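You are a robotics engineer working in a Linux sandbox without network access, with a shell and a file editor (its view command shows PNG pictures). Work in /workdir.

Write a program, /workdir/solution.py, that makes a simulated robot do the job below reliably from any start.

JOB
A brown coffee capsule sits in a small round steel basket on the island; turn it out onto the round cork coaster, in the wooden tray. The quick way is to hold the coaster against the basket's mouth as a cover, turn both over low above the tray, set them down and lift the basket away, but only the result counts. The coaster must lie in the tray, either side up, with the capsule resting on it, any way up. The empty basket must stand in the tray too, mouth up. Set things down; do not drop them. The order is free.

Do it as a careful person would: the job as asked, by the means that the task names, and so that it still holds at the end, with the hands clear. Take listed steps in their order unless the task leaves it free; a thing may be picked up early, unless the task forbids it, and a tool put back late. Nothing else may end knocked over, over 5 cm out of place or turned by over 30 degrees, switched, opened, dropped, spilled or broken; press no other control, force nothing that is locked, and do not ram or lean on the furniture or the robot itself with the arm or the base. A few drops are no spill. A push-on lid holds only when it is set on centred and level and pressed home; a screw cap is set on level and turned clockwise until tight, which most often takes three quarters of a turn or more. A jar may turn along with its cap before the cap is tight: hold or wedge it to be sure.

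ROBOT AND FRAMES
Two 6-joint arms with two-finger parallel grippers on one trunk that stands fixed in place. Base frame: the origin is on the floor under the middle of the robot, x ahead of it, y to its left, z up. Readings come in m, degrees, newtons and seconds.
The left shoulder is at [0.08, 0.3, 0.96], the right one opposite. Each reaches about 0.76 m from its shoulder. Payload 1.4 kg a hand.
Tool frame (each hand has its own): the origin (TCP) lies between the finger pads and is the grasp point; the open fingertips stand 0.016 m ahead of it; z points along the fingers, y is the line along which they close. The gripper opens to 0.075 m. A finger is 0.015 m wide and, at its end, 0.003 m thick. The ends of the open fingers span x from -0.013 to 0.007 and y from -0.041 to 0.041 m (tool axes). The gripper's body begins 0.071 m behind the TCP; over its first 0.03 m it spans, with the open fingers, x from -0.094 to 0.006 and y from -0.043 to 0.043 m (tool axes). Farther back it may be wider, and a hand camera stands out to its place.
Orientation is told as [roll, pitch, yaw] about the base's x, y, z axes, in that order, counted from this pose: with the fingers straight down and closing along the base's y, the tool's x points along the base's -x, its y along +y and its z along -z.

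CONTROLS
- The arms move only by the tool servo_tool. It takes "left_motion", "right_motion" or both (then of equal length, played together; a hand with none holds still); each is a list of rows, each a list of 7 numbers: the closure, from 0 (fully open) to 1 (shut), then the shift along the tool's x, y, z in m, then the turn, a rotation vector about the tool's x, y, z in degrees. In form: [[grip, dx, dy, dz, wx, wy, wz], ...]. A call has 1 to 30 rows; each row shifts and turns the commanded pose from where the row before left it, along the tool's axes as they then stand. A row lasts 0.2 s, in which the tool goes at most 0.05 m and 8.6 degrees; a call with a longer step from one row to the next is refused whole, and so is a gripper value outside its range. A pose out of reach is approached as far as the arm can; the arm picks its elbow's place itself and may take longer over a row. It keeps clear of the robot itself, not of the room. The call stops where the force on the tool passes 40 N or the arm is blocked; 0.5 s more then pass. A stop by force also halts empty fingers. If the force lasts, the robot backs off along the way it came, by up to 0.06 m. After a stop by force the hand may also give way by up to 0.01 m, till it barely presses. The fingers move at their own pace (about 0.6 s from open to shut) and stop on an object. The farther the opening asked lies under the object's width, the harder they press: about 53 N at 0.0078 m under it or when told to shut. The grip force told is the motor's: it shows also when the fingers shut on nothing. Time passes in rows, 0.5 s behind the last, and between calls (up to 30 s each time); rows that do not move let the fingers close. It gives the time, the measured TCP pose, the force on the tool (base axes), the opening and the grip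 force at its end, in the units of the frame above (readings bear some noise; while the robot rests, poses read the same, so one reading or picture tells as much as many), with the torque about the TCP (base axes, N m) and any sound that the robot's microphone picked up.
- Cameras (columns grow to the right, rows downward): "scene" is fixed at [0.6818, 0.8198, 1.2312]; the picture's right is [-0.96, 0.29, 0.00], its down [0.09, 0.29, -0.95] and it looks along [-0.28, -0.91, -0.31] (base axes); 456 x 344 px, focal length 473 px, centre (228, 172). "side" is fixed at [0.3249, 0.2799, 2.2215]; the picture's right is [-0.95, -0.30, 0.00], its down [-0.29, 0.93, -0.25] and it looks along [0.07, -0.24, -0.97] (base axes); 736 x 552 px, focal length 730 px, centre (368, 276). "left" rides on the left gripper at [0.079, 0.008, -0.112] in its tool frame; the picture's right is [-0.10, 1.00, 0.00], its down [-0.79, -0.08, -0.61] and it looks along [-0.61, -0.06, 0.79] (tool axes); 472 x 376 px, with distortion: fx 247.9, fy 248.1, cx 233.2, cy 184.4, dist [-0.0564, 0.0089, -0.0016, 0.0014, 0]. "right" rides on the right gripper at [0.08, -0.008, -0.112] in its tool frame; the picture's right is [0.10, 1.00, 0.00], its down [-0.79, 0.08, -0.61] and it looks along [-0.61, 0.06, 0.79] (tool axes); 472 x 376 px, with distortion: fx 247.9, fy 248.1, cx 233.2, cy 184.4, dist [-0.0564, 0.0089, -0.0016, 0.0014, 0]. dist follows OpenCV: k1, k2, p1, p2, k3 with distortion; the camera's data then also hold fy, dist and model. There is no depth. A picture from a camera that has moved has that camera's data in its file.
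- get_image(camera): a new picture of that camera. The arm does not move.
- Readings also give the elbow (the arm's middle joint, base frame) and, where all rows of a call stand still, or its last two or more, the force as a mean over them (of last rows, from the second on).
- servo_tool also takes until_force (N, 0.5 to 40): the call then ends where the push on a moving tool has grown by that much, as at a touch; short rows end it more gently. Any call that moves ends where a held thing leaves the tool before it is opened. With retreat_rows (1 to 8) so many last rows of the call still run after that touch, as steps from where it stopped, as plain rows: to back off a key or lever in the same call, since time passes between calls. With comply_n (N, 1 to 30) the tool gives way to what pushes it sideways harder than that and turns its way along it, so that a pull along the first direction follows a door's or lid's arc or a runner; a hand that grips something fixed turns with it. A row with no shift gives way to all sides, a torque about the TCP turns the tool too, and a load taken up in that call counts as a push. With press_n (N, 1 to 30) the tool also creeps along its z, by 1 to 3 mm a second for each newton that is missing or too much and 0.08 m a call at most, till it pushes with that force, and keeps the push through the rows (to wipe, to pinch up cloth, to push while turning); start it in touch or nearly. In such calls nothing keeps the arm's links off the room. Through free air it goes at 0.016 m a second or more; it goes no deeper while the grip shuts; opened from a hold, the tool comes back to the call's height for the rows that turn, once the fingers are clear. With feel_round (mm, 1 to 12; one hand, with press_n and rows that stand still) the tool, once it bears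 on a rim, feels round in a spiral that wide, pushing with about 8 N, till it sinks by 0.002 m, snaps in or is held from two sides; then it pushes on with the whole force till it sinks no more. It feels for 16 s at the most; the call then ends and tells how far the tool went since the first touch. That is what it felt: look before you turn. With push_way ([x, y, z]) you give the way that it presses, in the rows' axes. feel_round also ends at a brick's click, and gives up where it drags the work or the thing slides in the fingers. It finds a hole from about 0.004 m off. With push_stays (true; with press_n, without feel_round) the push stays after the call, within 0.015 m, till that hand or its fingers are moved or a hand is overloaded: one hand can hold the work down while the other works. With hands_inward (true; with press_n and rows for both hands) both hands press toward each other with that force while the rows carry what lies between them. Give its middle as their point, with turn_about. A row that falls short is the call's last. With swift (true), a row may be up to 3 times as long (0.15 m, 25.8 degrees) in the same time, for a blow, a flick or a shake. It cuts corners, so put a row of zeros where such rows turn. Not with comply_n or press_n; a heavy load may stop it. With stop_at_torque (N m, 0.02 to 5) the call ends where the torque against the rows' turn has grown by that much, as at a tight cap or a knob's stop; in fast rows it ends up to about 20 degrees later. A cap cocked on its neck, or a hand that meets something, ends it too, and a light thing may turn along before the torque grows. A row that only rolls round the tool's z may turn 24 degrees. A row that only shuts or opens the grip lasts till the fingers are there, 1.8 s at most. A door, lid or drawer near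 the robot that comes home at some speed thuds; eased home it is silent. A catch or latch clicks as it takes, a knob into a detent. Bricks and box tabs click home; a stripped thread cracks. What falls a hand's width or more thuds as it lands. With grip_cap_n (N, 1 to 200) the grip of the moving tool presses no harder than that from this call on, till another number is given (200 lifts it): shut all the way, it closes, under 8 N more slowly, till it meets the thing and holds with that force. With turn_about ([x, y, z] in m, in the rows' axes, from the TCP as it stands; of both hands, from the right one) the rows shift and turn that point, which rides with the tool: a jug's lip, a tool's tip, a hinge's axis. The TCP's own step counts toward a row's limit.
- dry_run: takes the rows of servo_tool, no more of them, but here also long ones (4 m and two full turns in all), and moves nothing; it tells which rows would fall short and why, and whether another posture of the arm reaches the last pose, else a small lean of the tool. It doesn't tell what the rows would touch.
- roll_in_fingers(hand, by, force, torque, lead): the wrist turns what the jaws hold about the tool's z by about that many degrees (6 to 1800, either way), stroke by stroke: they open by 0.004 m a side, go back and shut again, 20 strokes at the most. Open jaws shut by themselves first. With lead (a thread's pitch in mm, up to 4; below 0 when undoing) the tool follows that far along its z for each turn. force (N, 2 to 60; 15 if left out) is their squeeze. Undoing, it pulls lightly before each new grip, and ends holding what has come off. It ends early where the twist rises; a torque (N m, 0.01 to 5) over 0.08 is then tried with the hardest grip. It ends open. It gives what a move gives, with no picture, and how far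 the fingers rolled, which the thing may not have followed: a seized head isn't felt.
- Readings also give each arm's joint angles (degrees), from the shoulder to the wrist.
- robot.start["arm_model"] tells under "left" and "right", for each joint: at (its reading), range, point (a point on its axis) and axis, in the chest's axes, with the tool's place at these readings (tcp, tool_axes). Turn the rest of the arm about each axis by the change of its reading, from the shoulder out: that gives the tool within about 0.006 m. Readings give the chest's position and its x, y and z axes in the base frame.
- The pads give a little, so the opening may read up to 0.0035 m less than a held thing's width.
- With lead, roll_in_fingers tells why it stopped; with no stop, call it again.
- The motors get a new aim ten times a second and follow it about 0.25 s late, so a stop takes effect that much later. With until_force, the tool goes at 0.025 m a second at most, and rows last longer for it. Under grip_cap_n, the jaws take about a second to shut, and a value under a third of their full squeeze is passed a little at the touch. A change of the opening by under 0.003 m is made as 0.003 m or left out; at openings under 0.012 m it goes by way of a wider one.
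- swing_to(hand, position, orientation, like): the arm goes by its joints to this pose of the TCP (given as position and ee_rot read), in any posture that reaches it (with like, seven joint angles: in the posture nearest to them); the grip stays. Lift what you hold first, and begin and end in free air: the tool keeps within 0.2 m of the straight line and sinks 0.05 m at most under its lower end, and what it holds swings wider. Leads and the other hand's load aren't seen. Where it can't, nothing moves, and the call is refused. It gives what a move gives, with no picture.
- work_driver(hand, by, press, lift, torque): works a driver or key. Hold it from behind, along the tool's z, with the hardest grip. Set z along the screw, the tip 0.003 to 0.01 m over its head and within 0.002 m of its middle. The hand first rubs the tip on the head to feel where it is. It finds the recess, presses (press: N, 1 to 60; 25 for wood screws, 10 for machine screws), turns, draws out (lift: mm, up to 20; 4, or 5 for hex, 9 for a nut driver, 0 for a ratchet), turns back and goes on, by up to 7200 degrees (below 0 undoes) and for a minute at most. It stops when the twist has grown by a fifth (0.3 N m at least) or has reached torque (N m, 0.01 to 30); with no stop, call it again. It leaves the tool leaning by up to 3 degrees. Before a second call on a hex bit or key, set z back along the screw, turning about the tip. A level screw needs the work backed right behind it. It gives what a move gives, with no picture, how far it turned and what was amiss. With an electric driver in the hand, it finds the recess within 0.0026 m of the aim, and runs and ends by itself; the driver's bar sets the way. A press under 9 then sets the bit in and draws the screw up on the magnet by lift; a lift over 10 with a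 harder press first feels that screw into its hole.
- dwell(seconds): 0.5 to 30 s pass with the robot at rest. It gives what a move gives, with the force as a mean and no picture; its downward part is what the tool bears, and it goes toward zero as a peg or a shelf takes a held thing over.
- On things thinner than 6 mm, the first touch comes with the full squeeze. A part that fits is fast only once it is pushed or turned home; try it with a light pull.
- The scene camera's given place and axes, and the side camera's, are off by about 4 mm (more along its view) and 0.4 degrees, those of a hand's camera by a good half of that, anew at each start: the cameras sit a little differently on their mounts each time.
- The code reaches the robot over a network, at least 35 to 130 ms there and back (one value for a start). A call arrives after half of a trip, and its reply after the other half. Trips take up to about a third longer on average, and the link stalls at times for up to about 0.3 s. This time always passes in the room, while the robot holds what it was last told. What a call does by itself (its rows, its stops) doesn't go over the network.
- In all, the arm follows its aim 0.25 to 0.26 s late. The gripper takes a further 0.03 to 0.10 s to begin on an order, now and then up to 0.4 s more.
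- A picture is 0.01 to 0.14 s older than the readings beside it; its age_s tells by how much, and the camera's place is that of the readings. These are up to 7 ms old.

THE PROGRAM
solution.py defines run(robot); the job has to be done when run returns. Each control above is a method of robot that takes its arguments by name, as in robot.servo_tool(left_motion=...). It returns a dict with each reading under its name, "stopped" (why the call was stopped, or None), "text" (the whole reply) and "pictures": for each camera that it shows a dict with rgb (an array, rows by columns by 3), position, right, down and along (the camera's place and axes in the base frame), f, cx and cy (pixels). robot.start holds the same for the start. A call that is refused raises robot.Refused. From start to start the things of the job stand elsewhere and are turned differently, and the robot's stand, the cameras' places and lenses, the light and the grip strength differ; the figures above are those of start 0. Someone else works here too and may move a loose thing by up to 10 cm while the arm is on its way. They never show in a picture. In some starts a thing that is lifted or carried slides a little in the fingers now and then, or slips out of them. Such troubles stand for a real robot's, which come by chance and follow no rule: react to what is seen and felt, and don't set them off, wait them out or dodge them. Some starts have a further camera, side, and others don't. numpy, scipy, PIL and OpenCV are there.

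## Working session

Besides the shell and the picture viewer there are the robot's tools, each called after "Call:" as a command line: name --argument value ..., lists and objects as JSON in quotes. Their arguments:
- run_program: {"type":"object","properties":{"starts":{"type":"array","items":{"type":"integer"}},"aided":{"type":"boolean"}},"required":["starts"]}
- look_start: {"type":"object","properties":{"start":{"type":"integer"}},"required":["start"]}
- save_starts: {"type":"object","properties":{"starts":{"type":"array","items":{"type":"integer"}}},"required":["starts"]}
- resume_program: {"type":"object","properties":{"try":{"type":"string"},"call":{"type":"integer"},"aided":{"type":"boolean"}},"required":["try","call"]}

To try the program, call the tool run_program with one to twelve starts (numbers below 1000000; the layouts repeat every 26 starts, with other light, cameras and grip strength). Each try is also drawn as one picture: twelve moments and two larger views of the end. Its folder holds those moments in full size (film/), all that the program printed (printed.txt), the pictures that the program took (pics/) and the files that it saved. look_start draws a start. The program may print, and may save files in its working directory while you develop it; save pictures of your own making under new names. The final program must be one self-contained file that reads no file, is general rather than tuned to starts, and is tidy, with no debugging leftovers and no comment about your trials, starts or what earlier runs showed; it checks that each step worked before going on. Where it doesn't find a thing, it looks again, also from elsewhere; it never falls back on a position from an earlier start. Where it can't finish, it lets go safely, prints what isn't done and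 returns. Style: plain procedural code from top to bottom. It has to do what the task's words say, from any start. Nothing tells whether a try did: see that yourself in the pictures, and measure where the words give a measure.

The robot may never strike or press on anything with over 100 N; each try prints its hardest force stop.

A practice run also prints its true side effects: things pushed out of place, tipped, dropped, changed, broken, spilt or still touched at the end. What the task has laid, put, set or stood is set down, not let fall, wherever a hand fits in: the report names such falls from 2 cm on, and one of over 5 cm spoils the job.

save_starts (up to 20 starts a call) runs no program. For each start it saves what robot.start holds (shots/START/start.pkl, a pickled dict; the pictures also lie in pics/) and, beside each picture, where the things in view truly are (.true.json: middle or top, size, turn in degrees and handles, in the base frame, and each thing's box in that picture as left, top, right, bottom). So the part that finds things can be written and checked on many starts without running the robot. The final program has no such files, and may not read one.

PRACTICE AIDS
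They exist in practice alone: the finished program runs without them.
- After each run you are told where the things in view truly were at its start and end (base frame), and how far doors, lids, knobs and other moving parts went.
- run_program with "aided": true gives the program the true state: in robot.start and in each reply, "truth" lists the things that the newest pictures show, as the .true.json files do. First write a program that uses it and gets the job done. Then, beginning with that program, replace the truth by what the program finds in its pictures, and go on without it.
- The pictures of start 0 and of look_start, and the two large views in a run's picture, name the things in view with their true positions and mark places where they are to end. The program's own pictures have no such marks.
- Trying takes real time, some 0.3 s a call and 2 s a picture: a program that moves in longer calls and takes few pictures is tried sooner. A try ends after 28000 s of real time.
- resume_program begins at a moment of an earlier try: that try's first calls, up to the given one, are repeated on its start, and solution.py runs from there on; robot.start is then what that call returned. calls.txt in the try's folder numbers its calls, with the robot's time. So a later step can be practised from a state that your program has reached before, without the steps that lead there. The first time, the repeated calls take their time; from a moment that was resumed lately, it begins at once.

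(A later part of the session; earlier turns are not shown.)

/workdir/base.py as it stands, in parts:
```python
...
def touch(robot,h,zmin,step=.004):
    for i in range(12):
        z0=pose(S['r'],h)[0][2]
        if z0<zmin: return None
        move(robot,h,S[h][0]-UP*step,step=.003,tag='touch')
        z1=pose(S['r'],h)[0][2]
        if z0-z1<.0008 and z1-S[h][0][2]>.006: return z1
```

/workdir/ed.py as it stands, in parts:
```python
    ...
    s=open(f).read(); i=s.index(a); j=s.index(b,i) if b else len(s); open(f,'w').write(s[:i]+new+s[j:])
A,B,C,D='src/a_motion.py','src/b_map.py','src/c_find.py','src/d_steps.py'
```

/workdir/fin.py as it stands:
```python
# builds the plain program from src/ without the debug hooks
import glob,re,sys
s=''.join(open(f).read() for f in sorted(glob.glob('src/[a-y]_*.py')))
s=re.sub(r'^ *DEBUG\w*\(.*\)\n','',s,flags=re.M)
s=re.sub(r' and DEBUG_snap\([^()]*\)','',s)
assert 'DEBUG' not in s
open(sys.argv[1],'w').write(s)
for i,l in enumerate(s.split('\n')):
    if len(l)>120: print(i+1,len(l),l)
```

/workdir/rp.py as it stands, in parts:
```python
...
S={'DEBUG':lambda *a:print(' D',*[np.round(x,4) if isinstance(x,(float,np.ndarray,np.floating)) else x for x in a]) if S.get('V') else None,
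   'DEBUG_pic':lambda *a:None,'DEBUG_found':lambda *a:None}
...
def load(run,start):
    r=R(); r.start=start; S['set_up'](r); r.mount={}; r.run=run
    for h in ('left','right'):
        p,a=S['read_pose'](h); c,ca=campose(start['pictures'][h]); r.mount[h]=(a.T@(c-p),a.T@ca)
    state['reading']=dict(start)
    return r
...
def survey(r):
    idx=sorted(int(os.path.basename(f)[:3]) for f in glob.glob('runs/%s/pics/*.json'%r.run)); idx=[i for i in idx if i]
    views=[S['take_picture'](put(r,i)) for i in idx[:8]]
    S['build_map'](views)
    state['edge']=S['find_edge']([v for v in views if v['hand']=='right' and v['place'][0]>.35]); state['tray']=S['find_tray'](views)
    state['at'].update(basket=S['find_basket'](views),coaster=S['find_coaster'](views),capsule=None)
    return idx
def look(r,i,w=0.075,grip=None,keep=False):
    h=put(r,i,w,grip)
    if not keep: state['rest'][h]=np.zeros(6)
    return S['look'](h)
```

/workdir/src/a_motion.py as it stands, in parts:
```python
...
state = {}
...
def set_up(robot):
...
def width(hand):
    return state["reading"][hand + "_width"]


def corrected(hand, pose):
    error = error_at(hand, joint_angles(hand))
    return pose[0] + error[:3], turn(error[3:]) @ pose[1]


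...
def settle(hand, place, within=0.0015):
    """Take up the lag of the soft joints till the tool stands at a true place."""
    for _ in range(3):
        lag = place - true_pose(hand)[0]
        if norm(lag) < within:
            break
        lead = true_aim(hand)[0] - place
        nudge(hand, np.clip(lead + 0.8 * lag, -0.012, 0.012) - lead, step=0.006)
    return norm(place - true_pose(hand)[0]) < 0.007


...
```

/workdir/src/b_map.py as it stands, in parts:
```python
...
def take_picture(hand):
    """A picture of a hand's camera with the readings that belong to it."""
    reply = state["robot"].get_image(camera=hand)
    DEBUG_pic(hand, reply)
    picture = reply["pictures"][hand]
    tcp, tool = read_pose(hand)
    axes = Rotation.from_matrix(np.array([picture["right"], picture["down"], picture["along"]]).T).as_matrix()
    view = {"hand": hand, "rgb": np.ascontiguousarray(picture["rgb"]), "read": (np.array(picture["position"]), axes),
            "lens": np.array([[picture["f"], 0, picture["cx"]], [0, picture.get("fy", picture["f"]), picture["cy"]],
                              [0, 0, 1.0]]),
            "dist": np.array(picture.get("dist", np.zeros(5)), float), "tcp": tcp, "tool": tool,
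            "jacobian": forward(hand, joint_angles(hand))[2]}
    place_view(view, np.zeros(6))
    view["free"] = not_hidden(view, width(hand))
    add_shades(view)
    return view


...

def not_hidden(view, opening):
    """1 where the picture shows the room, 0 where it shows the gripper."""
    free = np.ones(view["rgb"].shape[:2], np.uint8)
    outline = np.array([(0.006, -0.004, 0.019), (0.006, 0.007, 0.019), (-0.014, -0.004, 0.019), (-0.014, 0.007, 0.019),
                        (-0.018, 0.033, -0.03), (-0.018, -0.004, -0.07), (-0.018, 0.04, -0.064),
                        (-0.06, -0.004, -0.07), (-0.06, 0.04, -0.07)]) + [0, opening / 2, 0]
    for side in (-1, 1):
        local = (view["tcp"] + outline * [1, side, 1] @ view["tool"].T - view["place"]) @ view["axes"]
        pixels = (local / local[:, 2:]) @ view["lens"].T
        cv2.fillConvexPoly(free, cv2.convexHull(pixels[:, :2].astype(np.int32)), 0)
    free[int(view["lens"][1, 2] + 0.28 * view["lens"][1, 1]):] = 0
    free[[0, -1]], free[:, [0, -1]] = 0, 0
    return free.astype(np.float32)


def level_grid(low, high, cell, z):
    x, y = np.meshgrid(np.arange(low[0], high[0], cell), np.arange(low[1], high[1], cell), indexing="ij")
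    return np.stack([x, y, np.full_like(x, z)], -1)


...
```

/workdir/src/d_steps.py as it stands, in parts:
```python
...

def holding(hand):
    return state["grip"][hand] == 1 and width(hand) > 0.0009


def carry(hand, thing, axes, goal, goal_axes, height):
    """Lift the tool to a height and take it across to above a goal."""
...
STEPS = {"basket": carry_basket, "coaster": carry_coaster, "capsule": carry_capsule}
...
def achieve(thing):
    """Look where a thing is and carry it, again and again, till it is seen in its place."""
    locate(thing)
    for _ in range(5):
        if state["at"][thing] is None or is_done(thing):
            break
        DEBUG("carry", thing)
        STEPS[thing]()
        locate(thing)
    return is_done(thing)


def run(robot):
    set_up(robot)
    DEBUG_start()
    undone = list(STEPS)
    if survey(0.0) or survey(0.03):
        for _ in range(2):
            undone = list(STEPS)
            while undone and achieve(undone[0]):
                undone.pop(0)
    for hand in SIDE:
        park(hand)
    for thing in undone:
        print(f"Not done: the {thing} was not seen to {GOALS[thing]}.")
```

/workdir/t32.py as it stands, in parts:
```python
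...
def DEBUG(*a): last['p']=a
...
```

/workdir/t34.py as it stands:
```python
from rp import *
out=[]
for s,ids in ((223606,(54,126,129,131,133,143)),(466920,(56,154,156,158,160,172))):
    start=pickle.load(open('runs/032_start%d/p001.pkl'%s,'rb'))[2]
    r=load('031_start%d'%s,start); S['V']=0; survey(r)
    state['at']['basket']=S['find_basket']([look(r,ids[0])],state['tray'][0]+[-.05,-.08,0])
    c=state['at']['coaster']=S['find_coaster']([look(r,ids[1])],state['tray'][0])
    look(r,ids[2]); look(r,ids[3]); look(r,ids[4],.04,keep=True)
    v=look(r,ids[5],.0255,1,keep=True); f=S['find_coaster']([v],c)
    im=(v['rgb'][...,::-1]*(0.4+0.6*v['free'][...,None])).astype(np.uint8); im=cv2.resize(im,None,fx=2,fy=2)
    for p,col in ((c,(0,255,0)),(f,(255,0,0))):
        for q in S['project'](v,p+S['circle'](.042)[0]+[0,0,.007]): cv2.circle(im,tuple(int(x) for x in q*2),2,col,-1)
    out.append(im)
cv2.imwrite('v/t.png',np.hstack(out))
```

View /workdir/v/t.png

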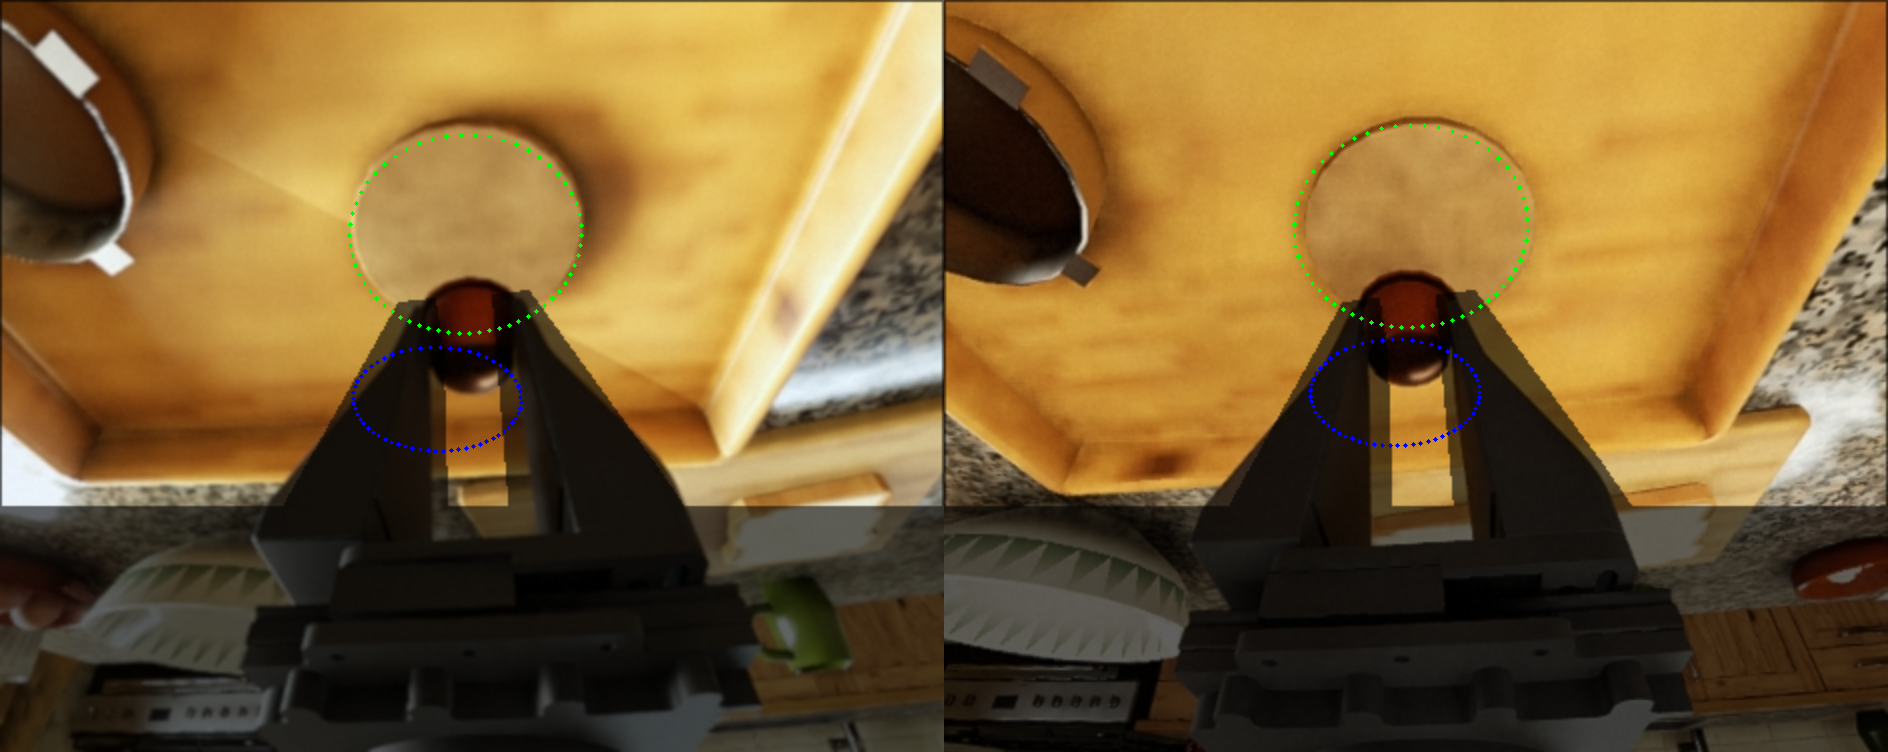

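```bash
cd /workdir && cp -r src src_029 && cat ed.py && python3 - <<'EOF'
import re
def sub(f,a,b):
    s=open(f).read(); assert s.count(a)==1,(f,a,s.count(a)); open(f,'w').write(s.replace(a,b))
A,B,D='src/a_motion.py','src/b_map.py','src/d_steps.py'
s=open(B).read(); i=s.index('def not_hidden'); j=s.index('def level_grid')
open(B,'w').write(s[:i]+'''def not_hidden(view, hand):
    """1 where the picture shows the room, 0 where it shows the gripper or what it holds."""
    free = np.ones(view["rgb"].shape[:2], np.uint8)
    finger = np.array([(0.006, -0.004, 0.019), (0.006, 0.007, 0.019), (-0.014, -0.004, 0.019), (-0.014, 0.007, 0.019),
                       (-0.018, 0.033, -0.03), (-0.018, -0.004, -0.07), (-0.018, 0.04, -0.064),
                       (-0.06, -0.004, -0.07), (-0.06, 0.04, -0.07)]) + [0, width(hand) / 2, 0]
    parts = [finger, finger * [1, -1, 1]]
    if holding(hand):
        parts.append(np.array([(x, y, z) for x, z in ((0.013, 0.03), (-0.06, -0.07)) for y in (-0.017, 0.017)]))
    for part in parts:
        local = (view["tcp"] + part @ view["tool"].T - view["place"]) @ view["axes"]
        pixels = (local / local[:, 2:]) @ view["lens"].T
        cv2.fillConvexPoly(free, cv2.convexHull(pixels[:, :2].astype(np.int32)), 0)
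    free[int(view["lens"][1, 2] + 0.28 * view["lens"][1, 1]):] = 0
    free[[0, -1]], free[:, [0, -1]] = 0, 0
    return free.astype(np.float32)


'''+s[j:])
sub(B,'not_hidden(view, width(hand))','not_hidden(view, hand)')
h='''def holding(hand):
    return state["grip"][hand] == 1 and width(hand) > 0.0009


'''
sub(D,h,'')
sub(A,'def corrected(hand, pose):',h+'def corrected(hand, pose):')
sub(D,'''        DEBUG("carry", thing)
        STEPS[thing]()
''','''        DEBUG("carry", thing)
        STEPS[thing]()
        state["handled"] = True
''')
sub(D,'''def run(robot):
    set_up(robot)
''','''def run(robot):
    """Go through the steps, and go through them again till all three things are seen in place without a touch."""
    set_up(robot)
''')
sub(D,'''        for _ in range(2):
            undone = list(STEPS)
            while undone and achieve(undone[0]):
                undone.pop(0)
''','''        for _ in range(3):
            undone, state["handled"] = list(STEPS), False
            while undone and achieve(undone[0]):
                undone.pop(0)
            if not (undone or state["handled"]):
                break
''')
EOF
python3 t34.py; nproc
```

```text
def sub(f,a,b):
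    s=open(f).read(); assert s.count(a)==1,(f,a,s.count(a)); open(f,'w').write(s.replace(a,b))
def between(f,a,b,new):
    s=open(f).read(); i=s.index(a); j=s.index(b,i) if b else len(s); open(f,'w').write(s[:i]+new+s[j:])
A,B,C,D='src/a_motion.py','src/b_map.py','src/c_find.py','src/d_steps.py'
2
```

View /workdir/v/t.png

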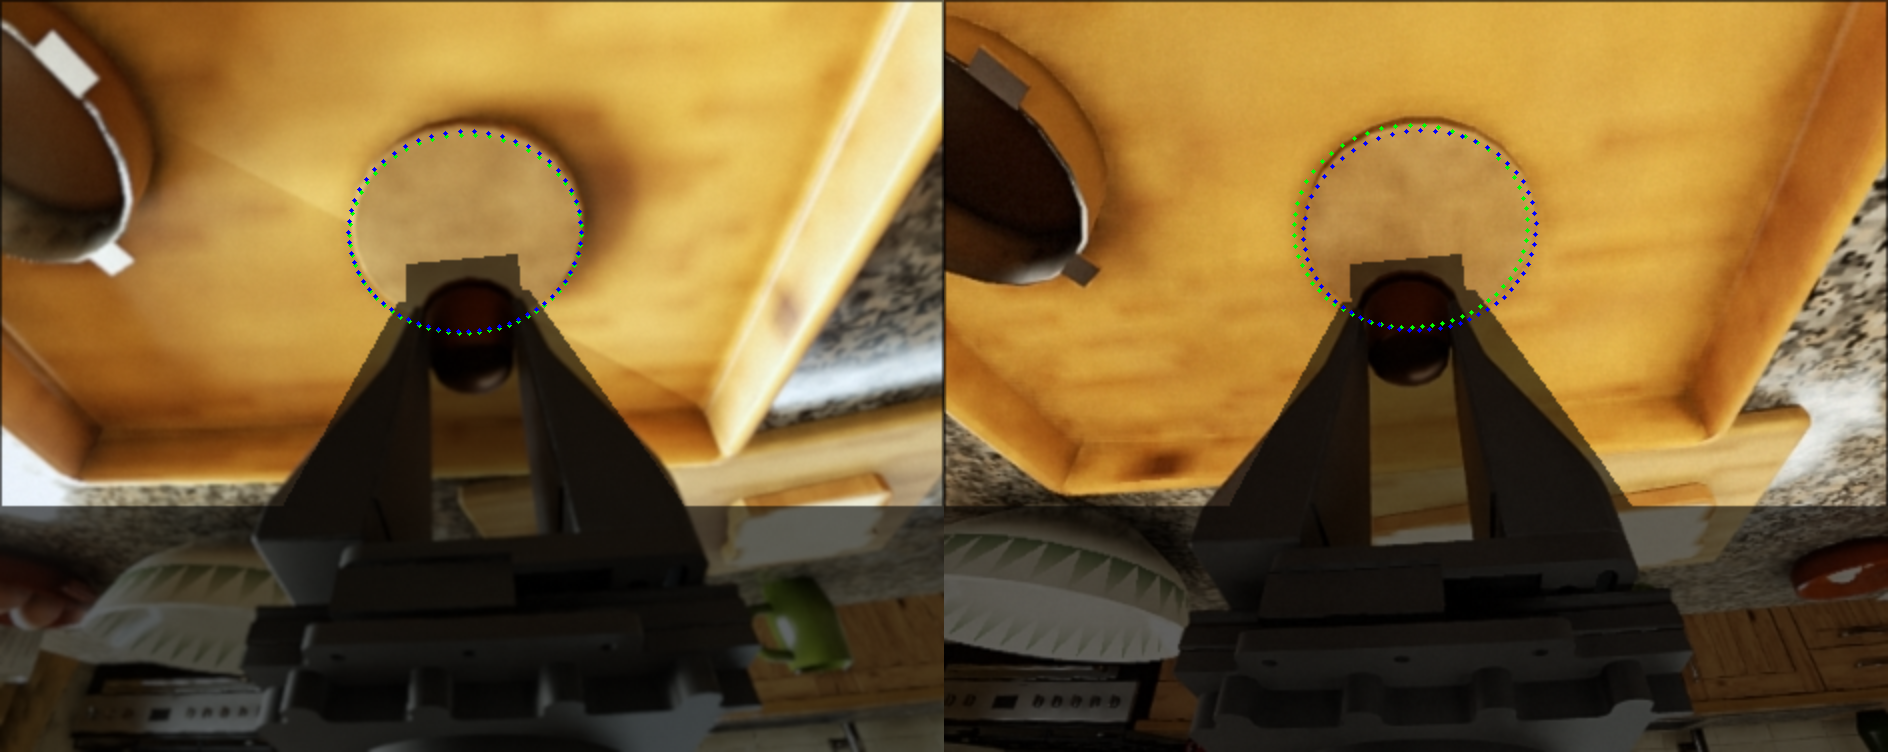

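```bash
cd /workdir && cat > t35.py <<'EOF'
from rp import *
start=pickle.load(open('runs/032_start223606/p001.pkl','rb'))[2]
runs=sorted(glob.glob('runs/029_*')+glob.glob('runs/030_*')+glob.glob('runs/031_*'))[int(sys.argv[1])::2]
for d in runs:
    run=d[5:]
    if run.endswith(('223606','466920')): continue
    r=load(run,start); S['V']=0; idx=survey(r)
    if state['tray'] is None: print(run,'no tray'); continue
    state['at']['basket']=None
    state['at']['basket']=S['find_basket']([look(r,idx[-3])],state['tray'][0]+[-.05,-.08,0])
    c=S['find_coaster']([look(r,idx[-9])],state['tray'][0]+[.02,.05,0])
    c2=S['find_coaster']([look(r,idx[-2])],state['tray'][0]+[.02,.05,0])
    if c is None: print(run,'no ref',len(idx)); continue
    look(r,idx[-7]); look(r,idx[-6],.04,keep=True)
    res=[]; sc=[]
    S['DEBUG']=lambda *a: sc.append('%.2f/%.2f'%a[2:4]) if a[0]=='coaster tray' else None
    for g in (0.9,1):
        f=S['find_coaster']([look(r,idx[-5],.0255,g,keep=True)],c); res.append(None if f is None else round(S['apart'](f,c)*1e3,1))
    print(run,len(idx),'ref',None if c2 is None else round(S['apart'](c,c2)*1e3,1),'old,new',res,sc,flush=True)
EOF
(OMP_NUM_THREADS=1 python3 t35.py 0 > v/e0.txt 2>&1 & OMP_NUM_THREADS=1 python3 t35.py 1 > v/e1.txt 2>&1; wait); cat v/e0.txt v/e1.txt
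```

```text
029_start7801 31 ref 0.6 old,new [1.9, 1.9] ['0.22/0.20', '0.26/0.22']
029_start7803 39 ref 2.2 old,new [2.5, 2.5] ['0.24/0.14', '0.24/0.15']
029_start7807 31 ref 1.0 old,new [3.0, 3.0] ['0.22/0.15', '0.22/0.16']
029_start7812 38 ref 3.4 old,new [2.1, 2.1] ['0.26/0.17', '0.26/0.18']
029_start7815 31 ref 0.7 old,new [1.4, 1.2] ['0.21/0.20', '0.26/0.23']
029_start7818 38 ref 2.5 old,new [4.9, 4.9] ['0.18/0.19', '0.25/0.21']
030_start7800 38 ref 0.7 old,new [1.4, 1.4] ['0.25/0.18', '0.26/0.20']
030_start7806 35 ref 0.4 old,new [0.4, 0.6] ['0.23/0.18', '0.26/0.19']
030_start7809 37 ref 1.4 old,new [6.1, 6.1] ['0.23/0.15', '0.24/0.16']
030_start7816 38 ref 3.3 old,new [6.4, 6.4] ['0.18/0.18', '0.18/0.19']
030_start7820 38 ref 0.8 old,new [3.3, 3.3] ['0.24/0.18', '0.24/0.19']
030_start7824 38 ref 1.6 old,new [1.4, 1.4] ['0.26/0.14', '0.26/0.14']
031_start120205 30 ref 1.6 old,new [1.1, 1.3] ['0.22/0.18', '0.23/0.19']
031_start161803 31 ref 0.5 old,new [0.2, 0.2] ['0.16/0.25', '0.20/0.27']
031_start27182 37 ref 1.2 old,new [4.0, 4.0] ['0.28/0.21', '0.31/0.23']
031_start31417 37 ref 1.6 old,new [5.7, 5.7] ['0.26/0.16', '0.28/0.18']
031_start57721 31 ref 0.5 old,new [0.4, 0.1] ['0.20/0.19', '0.24/0.20']
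031_start866025 31 ref 1.6 old,new [3.2, 3.5] ['0.22/0.15', '0.22/0.16']
029_start7802 31 ref 0.8 old,new [1.6, 1.6] ['0.26/0.20', '0.26/0.21']
029_start7804 38 ref 0.7 old,new [0.7, 0.9] ['0.23/0.18', '0.26/0.20']
029_start7811 30 ref 0.2 old,new [1.8, 1.8] ['0.18/0.15', '0.20/0.16']
029_start7814 31 ref 2.0 old,new [3.9, 3.7] ['0.20/0.19', '0.22/0.20']
029_start7817 40 ref 2.0 old,new [3.1, 3.1] ['0.21/0.15', '0.23/0.16']
029_start7822 38 ref 1.9 old,new [2.5, 2.4] ['0.20/0.14', '0.19/0.15']
030_start7805 31 ref 0.3 old,new [2.0, 2.0] ['0.21/0.14', '0.22/0.15']
030_start7808 31 ref 1.2 old,new [None, 2.8] ['0.22/0.04', '0.24/0.21']
030_start7813 38 ref 0.6 old,new [2.8, 2.9] ['0.26/0.22', '0.29/0.24']
030_start7819 31 ref 0.7 old,new [3.2, 3.1] ['0.20/0.15', '0.22/0.16']
030_start7823 41 ref 0.7 old,new [1.9, 1.8] ['0.21/0.22', '0.24/0.23']
030_start7825 38 ref 0.7 old,new [4.0, 4.0] ['0.24/0.14', '0.24/0.14']
031_start141421 42 ref 1.4 old,new [2.1, 2.1] ['0.27/0.16', '0.28/0.16']
031_start301029 31 ref 0.4 old,new [0.2, 0.5] ['0.28/0.22', '0.31/0.24']
031_start693147 38 ref 0.7 old,new [3.7, 3.8] ['0.27/0.17', '0.28/0.18']
031_start915965 31 ref 0.4 old,new [0.3, 0.2] ['0.18/0.21', '0.21/0.22']
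```

```bash
cd /workdir && python3 fin.py solution.py; python3 -m pyflakes solution.py; grep -c DEBUG solution.py; awk 'length>120' solution.py | wc -l; diff final_029.py solution.py; cp solution.py final_033.py
```

```text
0
0
169a170,173
> def holding(hand):
>     return state["grip"][hand] == 1 and width(hand) > 0.0009
> 
> 
294c298
<     view["free"] = not_hidden(view, width(hand))
---
>     view["free"] = not_hidden(view, hand)
334,335c338,339
< def not_hidden(view, opening):
<     """1 where the picture shows the room, 0 where it shows the gripper."""
---
> def not_hidden(view, hand):
>     """1 where the picture shows the room, 0 where it shows the gripper or what it holds."""
337,341c341,348
<     outline = np.array([(0.006, -0.004, 0.019), (0.006, 0.007, 0.019), (-0.014, -0.004, 0.019), (-0.014, 0.007, 0.019),
<                         (-0.018, 0.033, -0.03), (-0.018, -0.004, -0.07), (-0.018, 0.04, -0.064),
<                         (-0.06, -0.004, -0.07), (-0.06, 0.04, -0.07)]) + [0, opening / 2, 0]
<     for side in (-1, 1):
<         local = (view["tcp"] + outline * [1, side, 1] @ view["tool"].T - view["place"]) @ view["axes"]
---
>     finger = np.array([(0.006, -0.004, 0.019), (0.006, 0.007, 0.019), (-0.014, -0.004, 0.019), (-0.014, 0.007, 0.019),
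>                        (-0.018, 0.033, -0.03), (-0.018, -0.004, -0.07), (-0.018, 0.04, -0.064),
>                        (-0.06, -0.004, -0.07), (-0.06, 0.04, -0.07)]) + [0, width(hand) / 2, 0]
>     parts = [finger, finger * [1, -1, 1]]
>     if holding(hand):
>         parts.append(np.array([(x, y, z) for x, z in ((0.013, 0.03), (-0.06, -0.07)) for y in (-0.017, 0.017)]))
>     for part in parts:
>         local = (view["tcp"] + part @ view["tool"].T - view["place"]) @ view["axes"]
814,817d820
< def holding(hand):
<     return state["grip"][hand] == 1 and width(hand) > 0.0009
< 
< 
1079a1083
>         state["handled"] = True
1084a1089
>     """Go through the steps, and go through them again till all three things are seen in place without a touch."""
1088,1089c1093,1094
<         for _ in range(2):
<             undone = list(STEPS)
---
>         for _ in range(3):
>             undone, state["handled"] = list(STEPS), False
1091a1097,1098
>             if not (undone or state["handled"]):
>                 break
python3.13: No module named pyflakes
```

Call:
run_program --starts '[260000,260002,260004,260006,260008,260010,260012,260014,260016,260018,260020,260022]'

```text
start 260000: the program ran to its end; ended at 209 s after 162 calls; force stops 0; side effects: none; picture: runs/033_start260000/film.png
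truly, at the start (base frame, m): cork coaster middle [0.541, -0.309, 0.878], turned 172.0 degrees; wooden tray top [0.52, 0.199, 0.884], turned -89.0 degrees; coffee capsule middle [0.56, -0.12, 0.892], turned -90.0 degrees; moka basket middle [0.56, -0.12, 0.888], turned -90.0 degrees; wooden tray middle [0.52, 0.199, 0.895], turned -89.0 degrees
truly, at the end (base frame, m): cork coaster middle [0.538, 0.248, 0.887], turned -160.0 degrees; wooden tray top [0.52, 0.199, 0.884], turned -89.0 degrees; coffee capsule middle [0.544, 0.246, 0.904], turned -65.0 degrees; moka basket middle [0.476, 0.113, 0.897], turned -84.0 degrees; wooden tray middle [0.52, 0.199, 0.895], turned -89.0 degrees

start 260002: the program ran to its end; ended at 185 s after 145 calls; force stops 0; side effects: none; picture: runs/033_start260002/film.png
truly, at the start (base frame, m): cork coaster middle [0.504, -0.192, 0.878], turned -4.0 degrees; wooden tray top [0.51, 0.3, 0.884], turned -90.0 degrees; coffee capsule middle [0.51, -0.02, 0.892], turned -90.0 degrees; moka basket middle [0.51, -0.02, 0.888], turned -90.0 degrees; wooden tray middle [0.51, 0.3, 0.895], turned -90.0 degrees; egg middle [0.733, -0.217, 0.9], turned 167.0 degrees; egg middle [0.745, -0.273, 0.9], turned 157.0 degrees; earthenware dish middle [0.75, -0.24, 0.891], turned 85.0 degrees
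truly, at the end (base frame, m): cork coaster middle [0.538, 0.338, 0.887], turned 29.0 degrees; wooden tray top [0.51, 0.3, 0.884], turned -90.0 degrees; coffee capsule middle [0.546, 0.336, 0.904], turned -46.0 degrees; moka basket middle [0.47, 0.207, 0.897], turned -66.0 degrees; wooden tray middle [0.51, 0.3, 0.895], turned -90.0 degrees

start 260004: the program ran to its end; ended at 217 s after 166 calls; force stops 0; side effects: none; picture: runs/033_start260004/film.png
truly, at the start (base frame, m): cork coaster middle [0.518, -0.184, 0.878], turned -140.0 degrees; wooden tray top [0.48, 0.287, 0.884], turned -84.0 degrees; coffee capsule middle [0.51, -0.02, 0.892], turned -90.0 degrees; moka basket middle [0.51, -0.02, 0.888], turned -90.0 degrees; wooden tray middle [0.48, 0.287, 0.895], turned -84.0 degrees; egg middle [0.733, -0.217, 0.9], turned 167.0 degrees; egg middle [0.745, -0.273, 0.9], turned 157.0 degrees
truly, at the end (base frame, m): cork coaster middle [0.493, 0.327, 0.887], turned -97.0 degrees; wooden tray top [0.48, 0.287, 0.884], turned -84.0 degrees; coffee capsule middle [0.498, 0.327, 0.904], turned -28.0 degrees; moka basket middle [0.437, 0.194, 0.897], turned -43.0 degrees; wooden tray middle [0.48, 0.287, 0.895], turned -84.0 degrees

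start 260006: the program ran to its end; ended at 189 s after 148 calls; force stops 0; side effects: none; picture: runs/033_start260006/film.png
truly, at the start (base frame, m): cork coaster middle [0.485, -0.188, 0.878], turned -58.0 degrees; wooden tray top [0.429, 0.196, 0.884], turned 79.0 degrees; coffee capsule middle [0.46, -0.07, 0.892], turned -90.0 degrees; moka basket middle [0.46, -0.07, 0.888], turned -90.0 degrees; wooden tray middle [0.429, 0.196, 0.895], turned 79.0 degrees; egg middle [0.695, -0.323, 0.9], turned 157.0 degrees; egg middle [0.683, -0.267, 0.9], turned 167.0 degrees; teaspoon middle [0.68, -0.45, 0.877], turned -21.0 degrees; earthenware dish middle [0.7, -0.29, 0.891], turned 85.0 degrees
truly, at the end (base frame, m): cork coaster middle [0.452, 0.241, 0.887], turned -37.0 degrees; wooden tray top [0.429, 0.196, 0.884], turned 78.0 degrees; coffee capsule middle [0.458, 0.243, 0.904], turned -60.0 degrees; moka basket middle [0.365, 0.112, 0.897], turned -82.0 degrees; wooden tray middle [0.429, 0.196, 0.895], turned 78.0 degrees

start 260008: the program ran to its end; ended at 209 s after 151 calls; force stops 0; side effects: none; picture: runs/033_start260008/film.png
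truly, at the start (base frame, m): cork coaster middle [0.515, -0.183, 0.878], turned 5.0 degrees; wooden tray top [0.526, 0.31, 0.884], turned -100.0 degrees; coffee capsule middle [0.56, -0.02, 0.892], turned -90.0 degrees; moka basket middle [0.56, -0.02, 0.888], turned -90.0 degrees; wooden tray middle [0.526, 0.31, 0.895], turned -100.0 degrees
truly, at the end (base frame, m): cork coaster middle [0.541, 0.349, 0.887], turned 44.0 degrees; wooden tray top [0.526, 0.31, 0.884], turned -100.0 degrees; coffee capsule middle [0.551, 0.351, 0.904], turned -38.0 degrees; moka basket middle [0.467, 0.232, 0.897], turned -49.0 degrees; wooden tray middle [0.526, 0.31, 0.895], turned -100.0 degrees

start 260010: the program ran to its end; ended at 227 s after 177 calls; force stops 0; side effects: none; picture: runs/033_start260010/film.png
truly, at the start (base frame, m): cork coaster middle [0.425, -0.244, 0.878], turned -22.0 degrees; wooden tray top [0.488, 0.229, 0.884], turned -98.0 degrees; coffee capsule middle [0.51, -0.07, 0.892], turned -90.0 degrees; moka basket middle [0.51, -0.07, 0.888], turned -90.0 degrees; wooden tray middle [0.488, 0.229, 0.895], turned -98.0 degrees; egg middle [0.733, -0.267, 0.9], turned 167.0 degrees; egg middle [0.745, -0.323, 0.9], turned 157.0 degrees; earthenware dish middle [0.75, -0.29, 0.891], turned 85.0 degrees
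truly, at the end (base frame, m): cork coaster middle [0.501, 0.273, 0.887], turned 0.0 degrees; wooden tray top [0.488, 0.229, 0.884], turned -98.0 degrees; coffee capsule middle [0.507, 0.274, 0.904], turned -45.0 degrees; moka basket middle [0.434, 0.148, 0.897], turned -58.0 degrees; wooden tray middle [0.488, 0.229, 0.895], turned -98.0 degrees

start 260012: the program ran to its end; ended at 210 s after 168 calls; force stops 0; side effects: none; picture: runs/033_start260012/film.png
truly, at the start (base frame, m): cork coaster middle [0.592, -0.217, 0.878], turned 65.0 degrees; wooden tray top [0.51, 0.25, 0.884], turned -90.0 degrees; coffee capsule middle [0.51, -0.07, 0.892], turned -90.0 degrees; moka basket middle [0.51, -0.07, 0.888], turned -90.0 degrees; wooden tray middle [0.51, 0.25, 0.895], turned -90.0 degrees; egg middle [0.733, -0.267, 0.9], turned 167.0 degrees; egg middle [0.745, -0.323, 0.9], turned 157.0 degrees; earthenware dish middle [0.75, -0.29, 0.891], turned 85.0 degrees
truly, at the end (base frame, m): cork coaster middle [0.533, 0.294, 0.887], turned 98.0 degrees; wooden tray top [0.51, 0.25, 0.884], turned -90.0 degrees; coffee capsule middle [0.541, 0.292, 0.904], turned -41.0 degrees; moka basket middle [0.473, 0.16, 0.897], turned -66.0 degrees; wooden tray middle [0.51, 0.25, 0.895], turned -90.0 degrees

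start 260014: the program ran to its end; ended at 202 s after 153 calls; force stops 0; side effects: none; picture: runs/033_start260014/film.png
truly, at the start (base frame, m): cork coaster middle [0.474, -0.228, 0.878], turned -123.0 degrees; wooden tray top [0.51, 0.25, 0.884], turned -90.0 degrees; coffee capsule middle [0.51, -0.07, 0.892], turned -90.0 degrees; moka basket middle [0.51, -0.07, 0.888], turned -90.0 degrees; wooden tray middle [0.51, 0.25, 0.895], turned -90.0 degrees; egg middle [0.733, -0.267, 0.9], turned 167.0 degrees; egg middle [0.745, -0.323, 0.9], turned 157.0 degrees; earthenware dish middle [0.75, -0.29, 0.891], turned 85.0 degrees
truly, at the end (base frame, m): cork coaster middle [0.531, 0.29, 0.887], turned -90.0 degrees; wooden tray top [0.51, 0.25, 0.884], turned -90.0 degrees; coffee capsule middle [0.54, 0.287, 0.904], turned -40.0 degrees; moka basket middle [0.467, 0.165, 0.897], turned -62.0 degrees; wooden tray middle [0.51, 0.25, 0.895], turned -90.0 degrees

start 260016: the program ran to its end; ended at 222 s after 171 calls; force stops 0; side effects: none; picture: runs/033_start260016/film.png
truly, at the start (base frame, m): cork coaster middle [0.585, -0.251, 0.878], turned 127.0 degrees; wooden tray top [0.517, 0.229, 0.884], turned 89.0 degrees; coffee capsule middle [0.56, -0.07, 0.892], turned -90.0 degrees; moka basket middle [0.56, -0.07, 0.888], turned -90.0 degrees; wooden tray middle [0.517, 0.229, 0.895], turned 89.0 degrees
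truly, at the end (base frame, m): cork coaster middle [0.53, 0.273, 0.887], turned 159.0 degrees; wooden tray top [0.517, 0.229, 0.884], turned 89.0 degrees; coffee capsule middle [0.537, 0.269, 0.904], turned -27.0 degrees; moka basket middle [0.466, 0.139, 0.897], turned -89.0 degrees; wooden tray middle [0.517, 0.229, 0.895], turned 89.0 degrees

start 260018: the program ran to its end; ended at 214 s after 170 calls; force stops 0; side effects: none; picture: runs/033_start260018/film.png
truly, at the start (base frame, m): cork coaster middle [0.584, -0.231, 0.878], turned 0.0 degrees; wooden tray top [0.49, 0.216, 0.884], turned -83.0 degrees; coffee capsule middle [0.51, -0.07, 0.892], turned -90.0 degrees; moka basket middle [0.51, -0.07, 0.888], turned -90.0 degrees; wooden tray middle [0.49, 0.216, 0.895], turned -83.0 degrees; egg middle [0.733, -0.267, 0.9], turned 167.0 degrees; egg middle [0.745, -0.323, 0.9], turned 157.0 degrees; earthenware dish middle [0.75, -0.29, 0.891], turned 85.0 degrees
truly, at the end (base frame, m): cork coaster middle [0.506, 0.26, 0.887], turned 36.0 degrees; wooden tray top [0.49, 0.216, 0.884], turned -83.0 degrees; coffee capsule middle [0.516, 0.262, 0.904], turned -41.0 degrees; moka basket middle [0.455, 0.127, 0.897], turned -58.0 degrees; wooden tray middle [0.49, 0.216, 0.895], turned -83.0 degrees

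start 260020: the program ran to its end; ended at 211 s after 167 calls; force stops 0; side effects: none; picture: runs/033_start260020/film.png
truly, at the start (base frame, m): cork coaster middle [0.57, -0.274, 0.878], turned -55.0 degrees; wooden tray top [0.51, 0.2, 0.884], turned -90.0 degrees; coffee capsule middle [0.51, -0.12, 0.892], turned -90.0 degrees; moka basket middle [0.51, -0.12, 0.888], turned -90.0 degrees; wooden tray middle [0.51, 0.2, 0.895], turned -90.0 degrees; egg middle [0.733, -0.317, 0.9], turned 167.0 degrees; egg middle [0.745, -0.373, 0.9], turned 157.0 degrees; earthenware dish middle [0.75, -0.34, 0.891], turned 85.0 degrees
truly, at the end (base frame, m): cork coaster middle [0.527, 0.242, 0.887], turned -26.0 degrees; wooden tray top [0.51, 0.2, 0.884], turned -90.0 degrees; coffee capsule middle [0.533, 0.24, 0.904], turned -130.0 degrees; moka basket middle [0.453, 0.102, 0.897], turned -91.0 degrees; wooden tray middle [0.51, 0.2, 0.895], turned -90.0 degrees

start 260022: the program ran to its end; ended at 220 s after 173 calls; force stops 0; side effects: none; picture: runs/033_start260022/film.png
truly, at the start (base frame, m): cork coaster middle [0.547, -0.254, 0.878], turned -157.0 degrees; wooden tray top [0.489, 0.27, 0.884], turned 83.0 degrees; coffee capsule middle [0.51, -0.07, 0.892], turned -90.0 degrees; moka basket middle [0.51, -0.07, 0.888], turned -90.0 degrees; wooden tray middle [0.489, 0.27, 0.895], turned 83.0 degrees; egg middle [0.733, -0.267, 0.9], turned 167.0 degrees; egg middle [0.745, -0.323, 0.9], turned 157.0 degrees; earthenware dish middle [0.75, -0.29, 0.891], turned 85.0 degrees
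truly, at the end (base frame, m): cork coaster middle [0.509, 0.315, 0.887], turned -122.0 degrees; wooden tray top [0.489, 0.27, 0.884], turned 83.0 degrees; coffee capsule middle [0.517, 0.314, 0.904], turned -45.0 degrees; moka basket middle [0.441, 0.188, 0.897], turned -58.0 degrees; wooden tray middle [0.489, 0.27, 0.895], turned 83.0 degrees
```

Call:
run_program --starts '[260001,260003,260005,260007,260009,260011,260013,260015,260017,260019,260021,260023]'

```text
start 260001: the program ran to its end; ended at 189 s after 144 calls; force stops 0; side effects: none; picture: runs/034_start260001/film.png
truly, at the start (base frame, m): cork coaster middle [0.466, -0.143, 0.878], turned 127.0 degrees; wooden tray top [0.475, 0.305, 0.884], turned -85.0 degrees; coffee capsule middle [0.51, -0.02, 0.892], turned -90.0 degrees; moka basket middle [0.51, -0.02, 0.888], turned -90.0 degrees; wooden tray middle [0.475, 0.305, 0.895], turned -85.0 degrees; egg middle [0.733, -0.217, 0.9], turned 167.0 degrees; egg middle [0.745, -0.273, 0.9], turned 157.0 degrees; earthenware dish middle [0.75, -0.24, 0.891], turned 85.0 degrees
truly, at the end (base frame, m): cork coaster middle [0.494, 0.351, 0.887], turned 170.0 degrees; wooden tray top [0.475, 0.305, 0.884], turned -85.0 degrees; coffee capsule middle [0.501, 0.349, 0.904], turned -27.0 degrees; moka basket middle [0.439, 0.218, 0.897], turned -53.0 degrees; wooden tray middle [0.475, 0.305, 0.895], turned -85.0 degrees

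start 260003: the program ran to its end; ended at 230 s after 178 calls; force stops 0; side effects: none; picture: runs/034_start260003/film.png
truly, at the start (base frame, m): cork coaster middle [0.438, -0.258, 0.878], turned -38.0 degrees; wooden tray top [0.51, 0.25, 0.884], turned -90.0 degrees; coffee capsule middle [0.51, -0.07, 0.892], turned -90.0 degrees; moka basket middle [0.51, -0.07, 0.888], turned -90.0 degrees; wooden tray middle [0.51, 0.25, 0.895], turned -90.0 degrees; egg middle [0.733, -0.267, 0.9], turned 167.0 degrees; egg middle [0.745, -0.323, 0.9], turned 157.0 degrees; earthenware dish middle [0.75, -0.29, 0.891], turned 85.0 degrees
truly, at the end (base frame, m): cork coaster middle [0.527, 0.294, 0.887], turned -16.0 degrees; wooden tray top [0.51, 0.25, 0.884], turned -90.0 degrees; coffee capsule middle [0.533, 0.291, 0.904], turned -32.0 degrees; moka basket middle [0.467, 0.164, 0.897], turned -58.0 degrees; wooden tray middle [0.51, 0.25, 0.895], turned -90.0 degrees

start 260005: the program ran to its end; ended at 226 s after 176 calls; force stops 0; side effects: none; picture: runs/034_start260005/film.png
truly, at the start (base frame, m): cork coaster middle [0.468, -0.233, 0.878], turned 53.0 degrees; wooden tray top [0.479, 0.241, 0.884], turned 80.0 degrees; coffee capsule middle [0.51, -0.07, 0.892], turned -90.0 degrees; moka basket middle [0.51, -0.07, 0.888], turned -90.0 degrees; wooden tray middle [0.479, 0.241, 0.895], turned 80.0 degrees; egg middle [0.733, -0.267, 0.9], turned 167.0 degrees; earthenware dish middle [0.75, -0.29, 0.891], turned 85.0 degrees
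truly, at the end (base frame, m): cork coaster middle [0.493, 0.28, 0.887], turned 76.0 degrees; wooden tray top [0.479, 0.241, 0.884], turned 80.0 degrees; coffee capsule middle [0.502, 0.28, 0.904], turned -136.0 degrees; moka basket middle [0.413, 0.157, 0.897], turned -83.0 degrees; wooden tray middle [0.479, 0.241, 0.895], turned 80.0 degrees

start 260007: the program ran to its end; ended at 193 s after 146 calls; force stops 0; side effects: none; picture: runs/034_start260007/film.png
truly, at the start (base frame, m): cork coaster middle [0.477, -0.194, 0.878], turned -58.0 degrees; wooden tray top [0.529, 0.242, 0.884], turned -93.0 degrees; coffee capsule middle [0.56, -0.02, 0.892], turned -90.0 degrees; moka basket middle [0.56, -0.02, 0.888], turned -90.0 degrees; wooden tray middle [0.529, 0.242, 0.895], turned -93.0 degrees
truly, at the end (base frame, m): cork coaster middle [0.541, 0.286, 0.887], turned -23.0 degrees; wooden tray top [0.529, 0.242, 0.884], turned -94.0 degrees; coffee capsule middle [0.55, 0.287, 0.904], turned -45.0 degrees; moka basket middle [0.477, 0.161, 0.897], turned -52.0 degrees; wooden tray middle [0.529, 0.242, 0.895], turned -94.0 degrees

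start 260009: the program ran to its end; ended at 216 s after 165 calls; force stops 0; side effects: none; picture: runs/034_start260009/film.png
truly, at the start (base frame, m): cork coaster middle [0.476, -0.304, 0.878], turned 59.0 degrees; wooden tray top [0.51, 0.2, 0.884], turned -90.0 degrees; coffee capsule middle [0.51, -0.12, 0.892], turned -90.0 degrees; moka basket middle [0.51, -0.12, 0.888], turned -90.0 degrees; wooden tray middle [0.51, 0.2, 0.895], turned -90.0 degrees; egg middle [0.733, -0.317, 0.9], turned 167.0 degrees; egg middle [0.745, -0.373, 0.9], turned 157.0 degrees; earthenware dish middle [0.75, -0.34, 0.891], turned 85.0 degrees
truly, at the end (base frame, m): cork coaster middle [0.53, 0.245, 0.887], turned 80.0 degrees; wooden tray top [0.51, 0.2, 0.884], turned -90.0 degrees; coffee capsule middle [0.536, 0.244, 0.904], turned -91.0 degrees; moka basket middle [0.453, 0.103, 0.897], turned -98.0 degrees

start 260011: the program ran to its end; ended at 187 s after 142 calls; force stops 0; side effects: none; picture: runs/034_start260011/film.png
truly, at the start (base frame, m): cork coaster middle [0.454, -0.22, 0.878], turned -161.0 degrees; wooden tray top [0.427, 0.263, 0.884], turned 85.0 degrees; coffee capsule middle [0.46, -0.07, 0.892], turned -90.0 degrees; moka basket middle [0.46, -0.07, 0.888], turned -90.0 degrees; wooden tray middle [0.427, 0.263, 0.895], turned 85.0 degrees; egg middle [0.695, -0.323, 0.9], turned 157.0 degrees; egg middle [0.683, -0.267, 0.9], turned 167.0 degrees; teaspoon middle [0.68, -0.45, 0.877], turned -21.0 degrees; earthenware dish middle [0.7, -0.29, 0.891], turned 85.0 degrees
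truly, at the end (base frame, m): cork coaster middle [0.441, 0.305, 0.887], turned -119.0 degrees; wooden tray top [0.427, 0.263, 0.884], turned 85.0 degrees; coffee capsule middle [0.448, 0.305, 0.904], turned -24.0 degrees; moka basket middle [0.377, 0.185, 0.897], turned -61.0 degrees; wooden tray middle [0.427, 0.263, 0.895], turned 85.0 degrees

start 260013: the program ran to its end; ended at 224 s after 168 calls; force stops 0; side effects: none; picture: runs/034_start260013/film.png
truly, at the start (base frame, m): cork coaster middle [0.505, -0.284, 0.878], turned -115.0 degrees; wooden tray top [0.46, 0.2, 0.884], turned -90.0 degrees; coffee capsule middle [0.46, -0.12, 0.892], turned -90.0 degrees; moka basket middle [0.46, -0.12, 0.888], turned -90.0 degrees; wooden tray middle [0.46, 0.2, 0.895], turned -90.0 degrees; egg middle [0.683, -0.317, 0.9], turned 167.0 degrees; egg middle [0.695, -0.373, 0.9], turned 157.0 degrees; earthenware dish middle [0.7, -0.34, 0.891], turned 85.0 degrees; teaspoon middle [0.68, -0.5, 0.877], turned -21.0 degrees; egg middle [0.732, -0.325, 0.901], turned -50.0 degrees
truly, at the end (base frame, m): cork coaster middle [0.479, 0.243, 0.887], turned -88.0 degrees; wooden tray top [0.46, 0.2, 0.884], turned -90.0 degrees; coffee capsule middle [0.483, 0.241, 0.904], turned -59.0 degrees; moka basket middle [0.419, 0.104, 0.897], turned -80.0 degrees; wooden tray middle [0.46, 0.2, 0.895], turned -90.0 degrees

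start 260015: the program ran to its end; ended at 190 s after 142 calls; force stops 0; side effects: none; picture: runs/034_start260015/film.png
truly, at the start (base frame, m): cork coaster middle [0.392, -0.191, 0.878], turned 46.0 degrees; wooden tray top [0.425, 0.26, 0.884], turned -89.0 degrees; coffee capsule middle [0.46, -0.02, 0.892], turned -90.0 degrees; moka basket middle [0.46, -0.02, 0.888], turned -90.0 degrees; wooden tray middle [0.425, 0.26, 0.895], turned -89.0 degrees; egg middle [0.695, -0.273, 0.9], turned 157.0 degrees; egg middle [0.683, -0.217, 0.9], turned 167.0 degrees; earthenware dish middle [0.7, -0.24, 0.891], turned 85.0 degrees
truly, at the end (base frame, m): cork coaster middle [0.443, 0.3, 0.887], turned 79.0 degrees; wooden tray top [0.425, 0.26, 0.884], turned -89.0 degrees; coffee capsule middle [0.451, 0.299, 0.904], turned -81.0 degrees; moka basket middle [0.38, 0.17, 0.897], turned -63.0 degrees; wooden tray middle [0.425, 0.26, 0.895], turned -89.0 degrees

start 260017: the program ran to its end; ended at 202 s after 146 calls; force stops 0; side effects: none; picture: runs/034_start260017/film.png
truly, at the start (base frame, m): cork coaster middle [0.475, -0.242, 0.878], turned 40.0 degrees; wooden tray top [0.51, 0.25, 0.884], turned -90.0 degrees; coffee capsule middle [0.51, -0.07, 0.892], turned -90.0 degrees; moka basket middle [0.51, -0.07, 0.888], turned -90.0 degrees; wooden tray middle [0.51, 0.25, 0.895], turned -90.0 degrees; egg middle [0.733, -0.267, 0.9], turned 167.0 degrees; egg middle [0.745, -0.323, 0.9], turned 157.0 degrees; earthenware dish middle [0.75, -0.29, 0.891], turned 85.0 degrees
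truly, at the end (base frame, m): cork coaster middle [0.525, 0.295, 0.887], turned 74.0 degrees; wooden tray top [0.51, 0.25, 0.884], turned -90.0 degrees; coffee capsule middle [0.534, 0.295, 0.904], turned -50.0 degrees; moka basket middle [0.47, 0.162, 0.897], turned -71.0 degrees; wooden tray middle [0.51, 0.25, 0.895], turned -90.0 degrees

start 260019: the program ran to its end; ended at 183 s after 137 calls; force stops 0; side effects: none; picture: runs/034_start260019/film.png
truly, at the start (base frame, m): cork coaster middle [0.377, -0.232, 0.878], turned -21.0 degrees; wooden tray top [0.453, 0.215, 0.884], turned 89.0 degrees; coffee capsule middle [0.46, -0.07, 0.892], turned -90.0 degrees; moka basket middle [0.46, -0.07, 0.888], turned -90.0 degrees; wooden tray middle [0.453, 0.215, 0.895], turned 89.0 degrees; egg middle [0.695, -0.323, 0.9], turned 157.0 degrees; egg middle [0.683, -0.267, 0.9], turned 167.0 degrees; teaspoon middle [0.68, -0.45, 0.877], turned -21.0 degrees; earthenware dish middle [0.7, -0.29, 0.891], turned 85.0 degrees
truly, at the end (base frame, m): cork coaster middle [0.467, 0.257, 0.887], turned 2.0 degrees; wooden tray top [0.453, 0.215, 0.884], turned 89.0 degrees; coffee capsule middle [0.472, 0.256, 0.904], turned -63.0 degrees; moka basket middle [0.402, 0.12, 0.897], turned -87.0 degrees; wooden tray middle [0.453, 0.215, 0.895], turned 89.0 degrees

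start 260021: the program ran to its end; ended at 186 s after 145 calls; force stops 0; side effects: none; picture: runs/034_start260021/film.png
truly, at the start (base frame, m): cork coaster middle [0.479, -0.194, 0.878], turned 71.0 degrees; wooden tray top [0.482, 0.222, 0.884], turned 90.0 degrees; coffee capsule middle [0.51, -0.07, 0.892], turned -90.0 degrees; moka basket middle [0.51, -0.07, 0.888], turned -90.0 degrees; wooden tray middle [0.482, 0.222, 0.895], turned 90.0 degrees; egg middle [0.733, -0.267, 0.9], turned 167.0 degrees; egg middle [0.745, -0.323, 0.9], turned 157.0 degrees; earthenware dish middle [0.75, -0.29, 0.891], turned 85.0 degrees
truly, at the end (base frame, m): cork coaster middle [0.501, 0.269, 0.887], turned 104.0 degrees; wooden tray top [0.482, 0.222, 0.884], turned 90.0 degrees; coffee capsule middle [0.506, 0.27, 0.904], turned -66.0 degrees; moka basket middle [0.433, 0.125, 0.897], turned -87.0 degrees; wooden tray middle [0.482, 0.222, 0.895], turned 90.0 degrees

start 260023: the program ran to its end; ended at 188 s after 147 calls; force stops 0; side effects: none; picture: runs/034_start260023/film.png
truly, at the start (base frame, m): cork coaster middle [0.491, -0.211, 0.878], turned -173.0 degrees; wooden tray top [0.476, 0.261, 0.884], turned -81.0 degrees; coffee capsule middle [0.51, -0.07, 0.892], turned -90.0 degrees; moka basket middle [0.51, -0.07, 0.888], turned -90.0 degrees; wooden tray middle [0.476, 0.261, 0.895], turned -81.0 degrees; egg middle [0.733, -0.267, 0.9], turned 167.0 degrees; egg middle [0.745, -0.323, 0.9], turned 157.0 degrees; earthenware dish middle [0.75, -0.29, 0.891], turned 85.0 degrees
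truly, at the end (base frame, m): cork coaster middle [0.497, 0.305, 0.887], turned -140.0 degrees; wooden tray top [0.476, 0.261, 0.884], turned -82.0 degrees; coffee capsule middle [0.502, 0.303, 0.904], turned -34.0 degrees; moka basket middle [0.445, 0.172, 0.897], turned -60.0 degrees; wooden tray middle [0.476, 0.261, 0.895], turned -82.0 degrees
```

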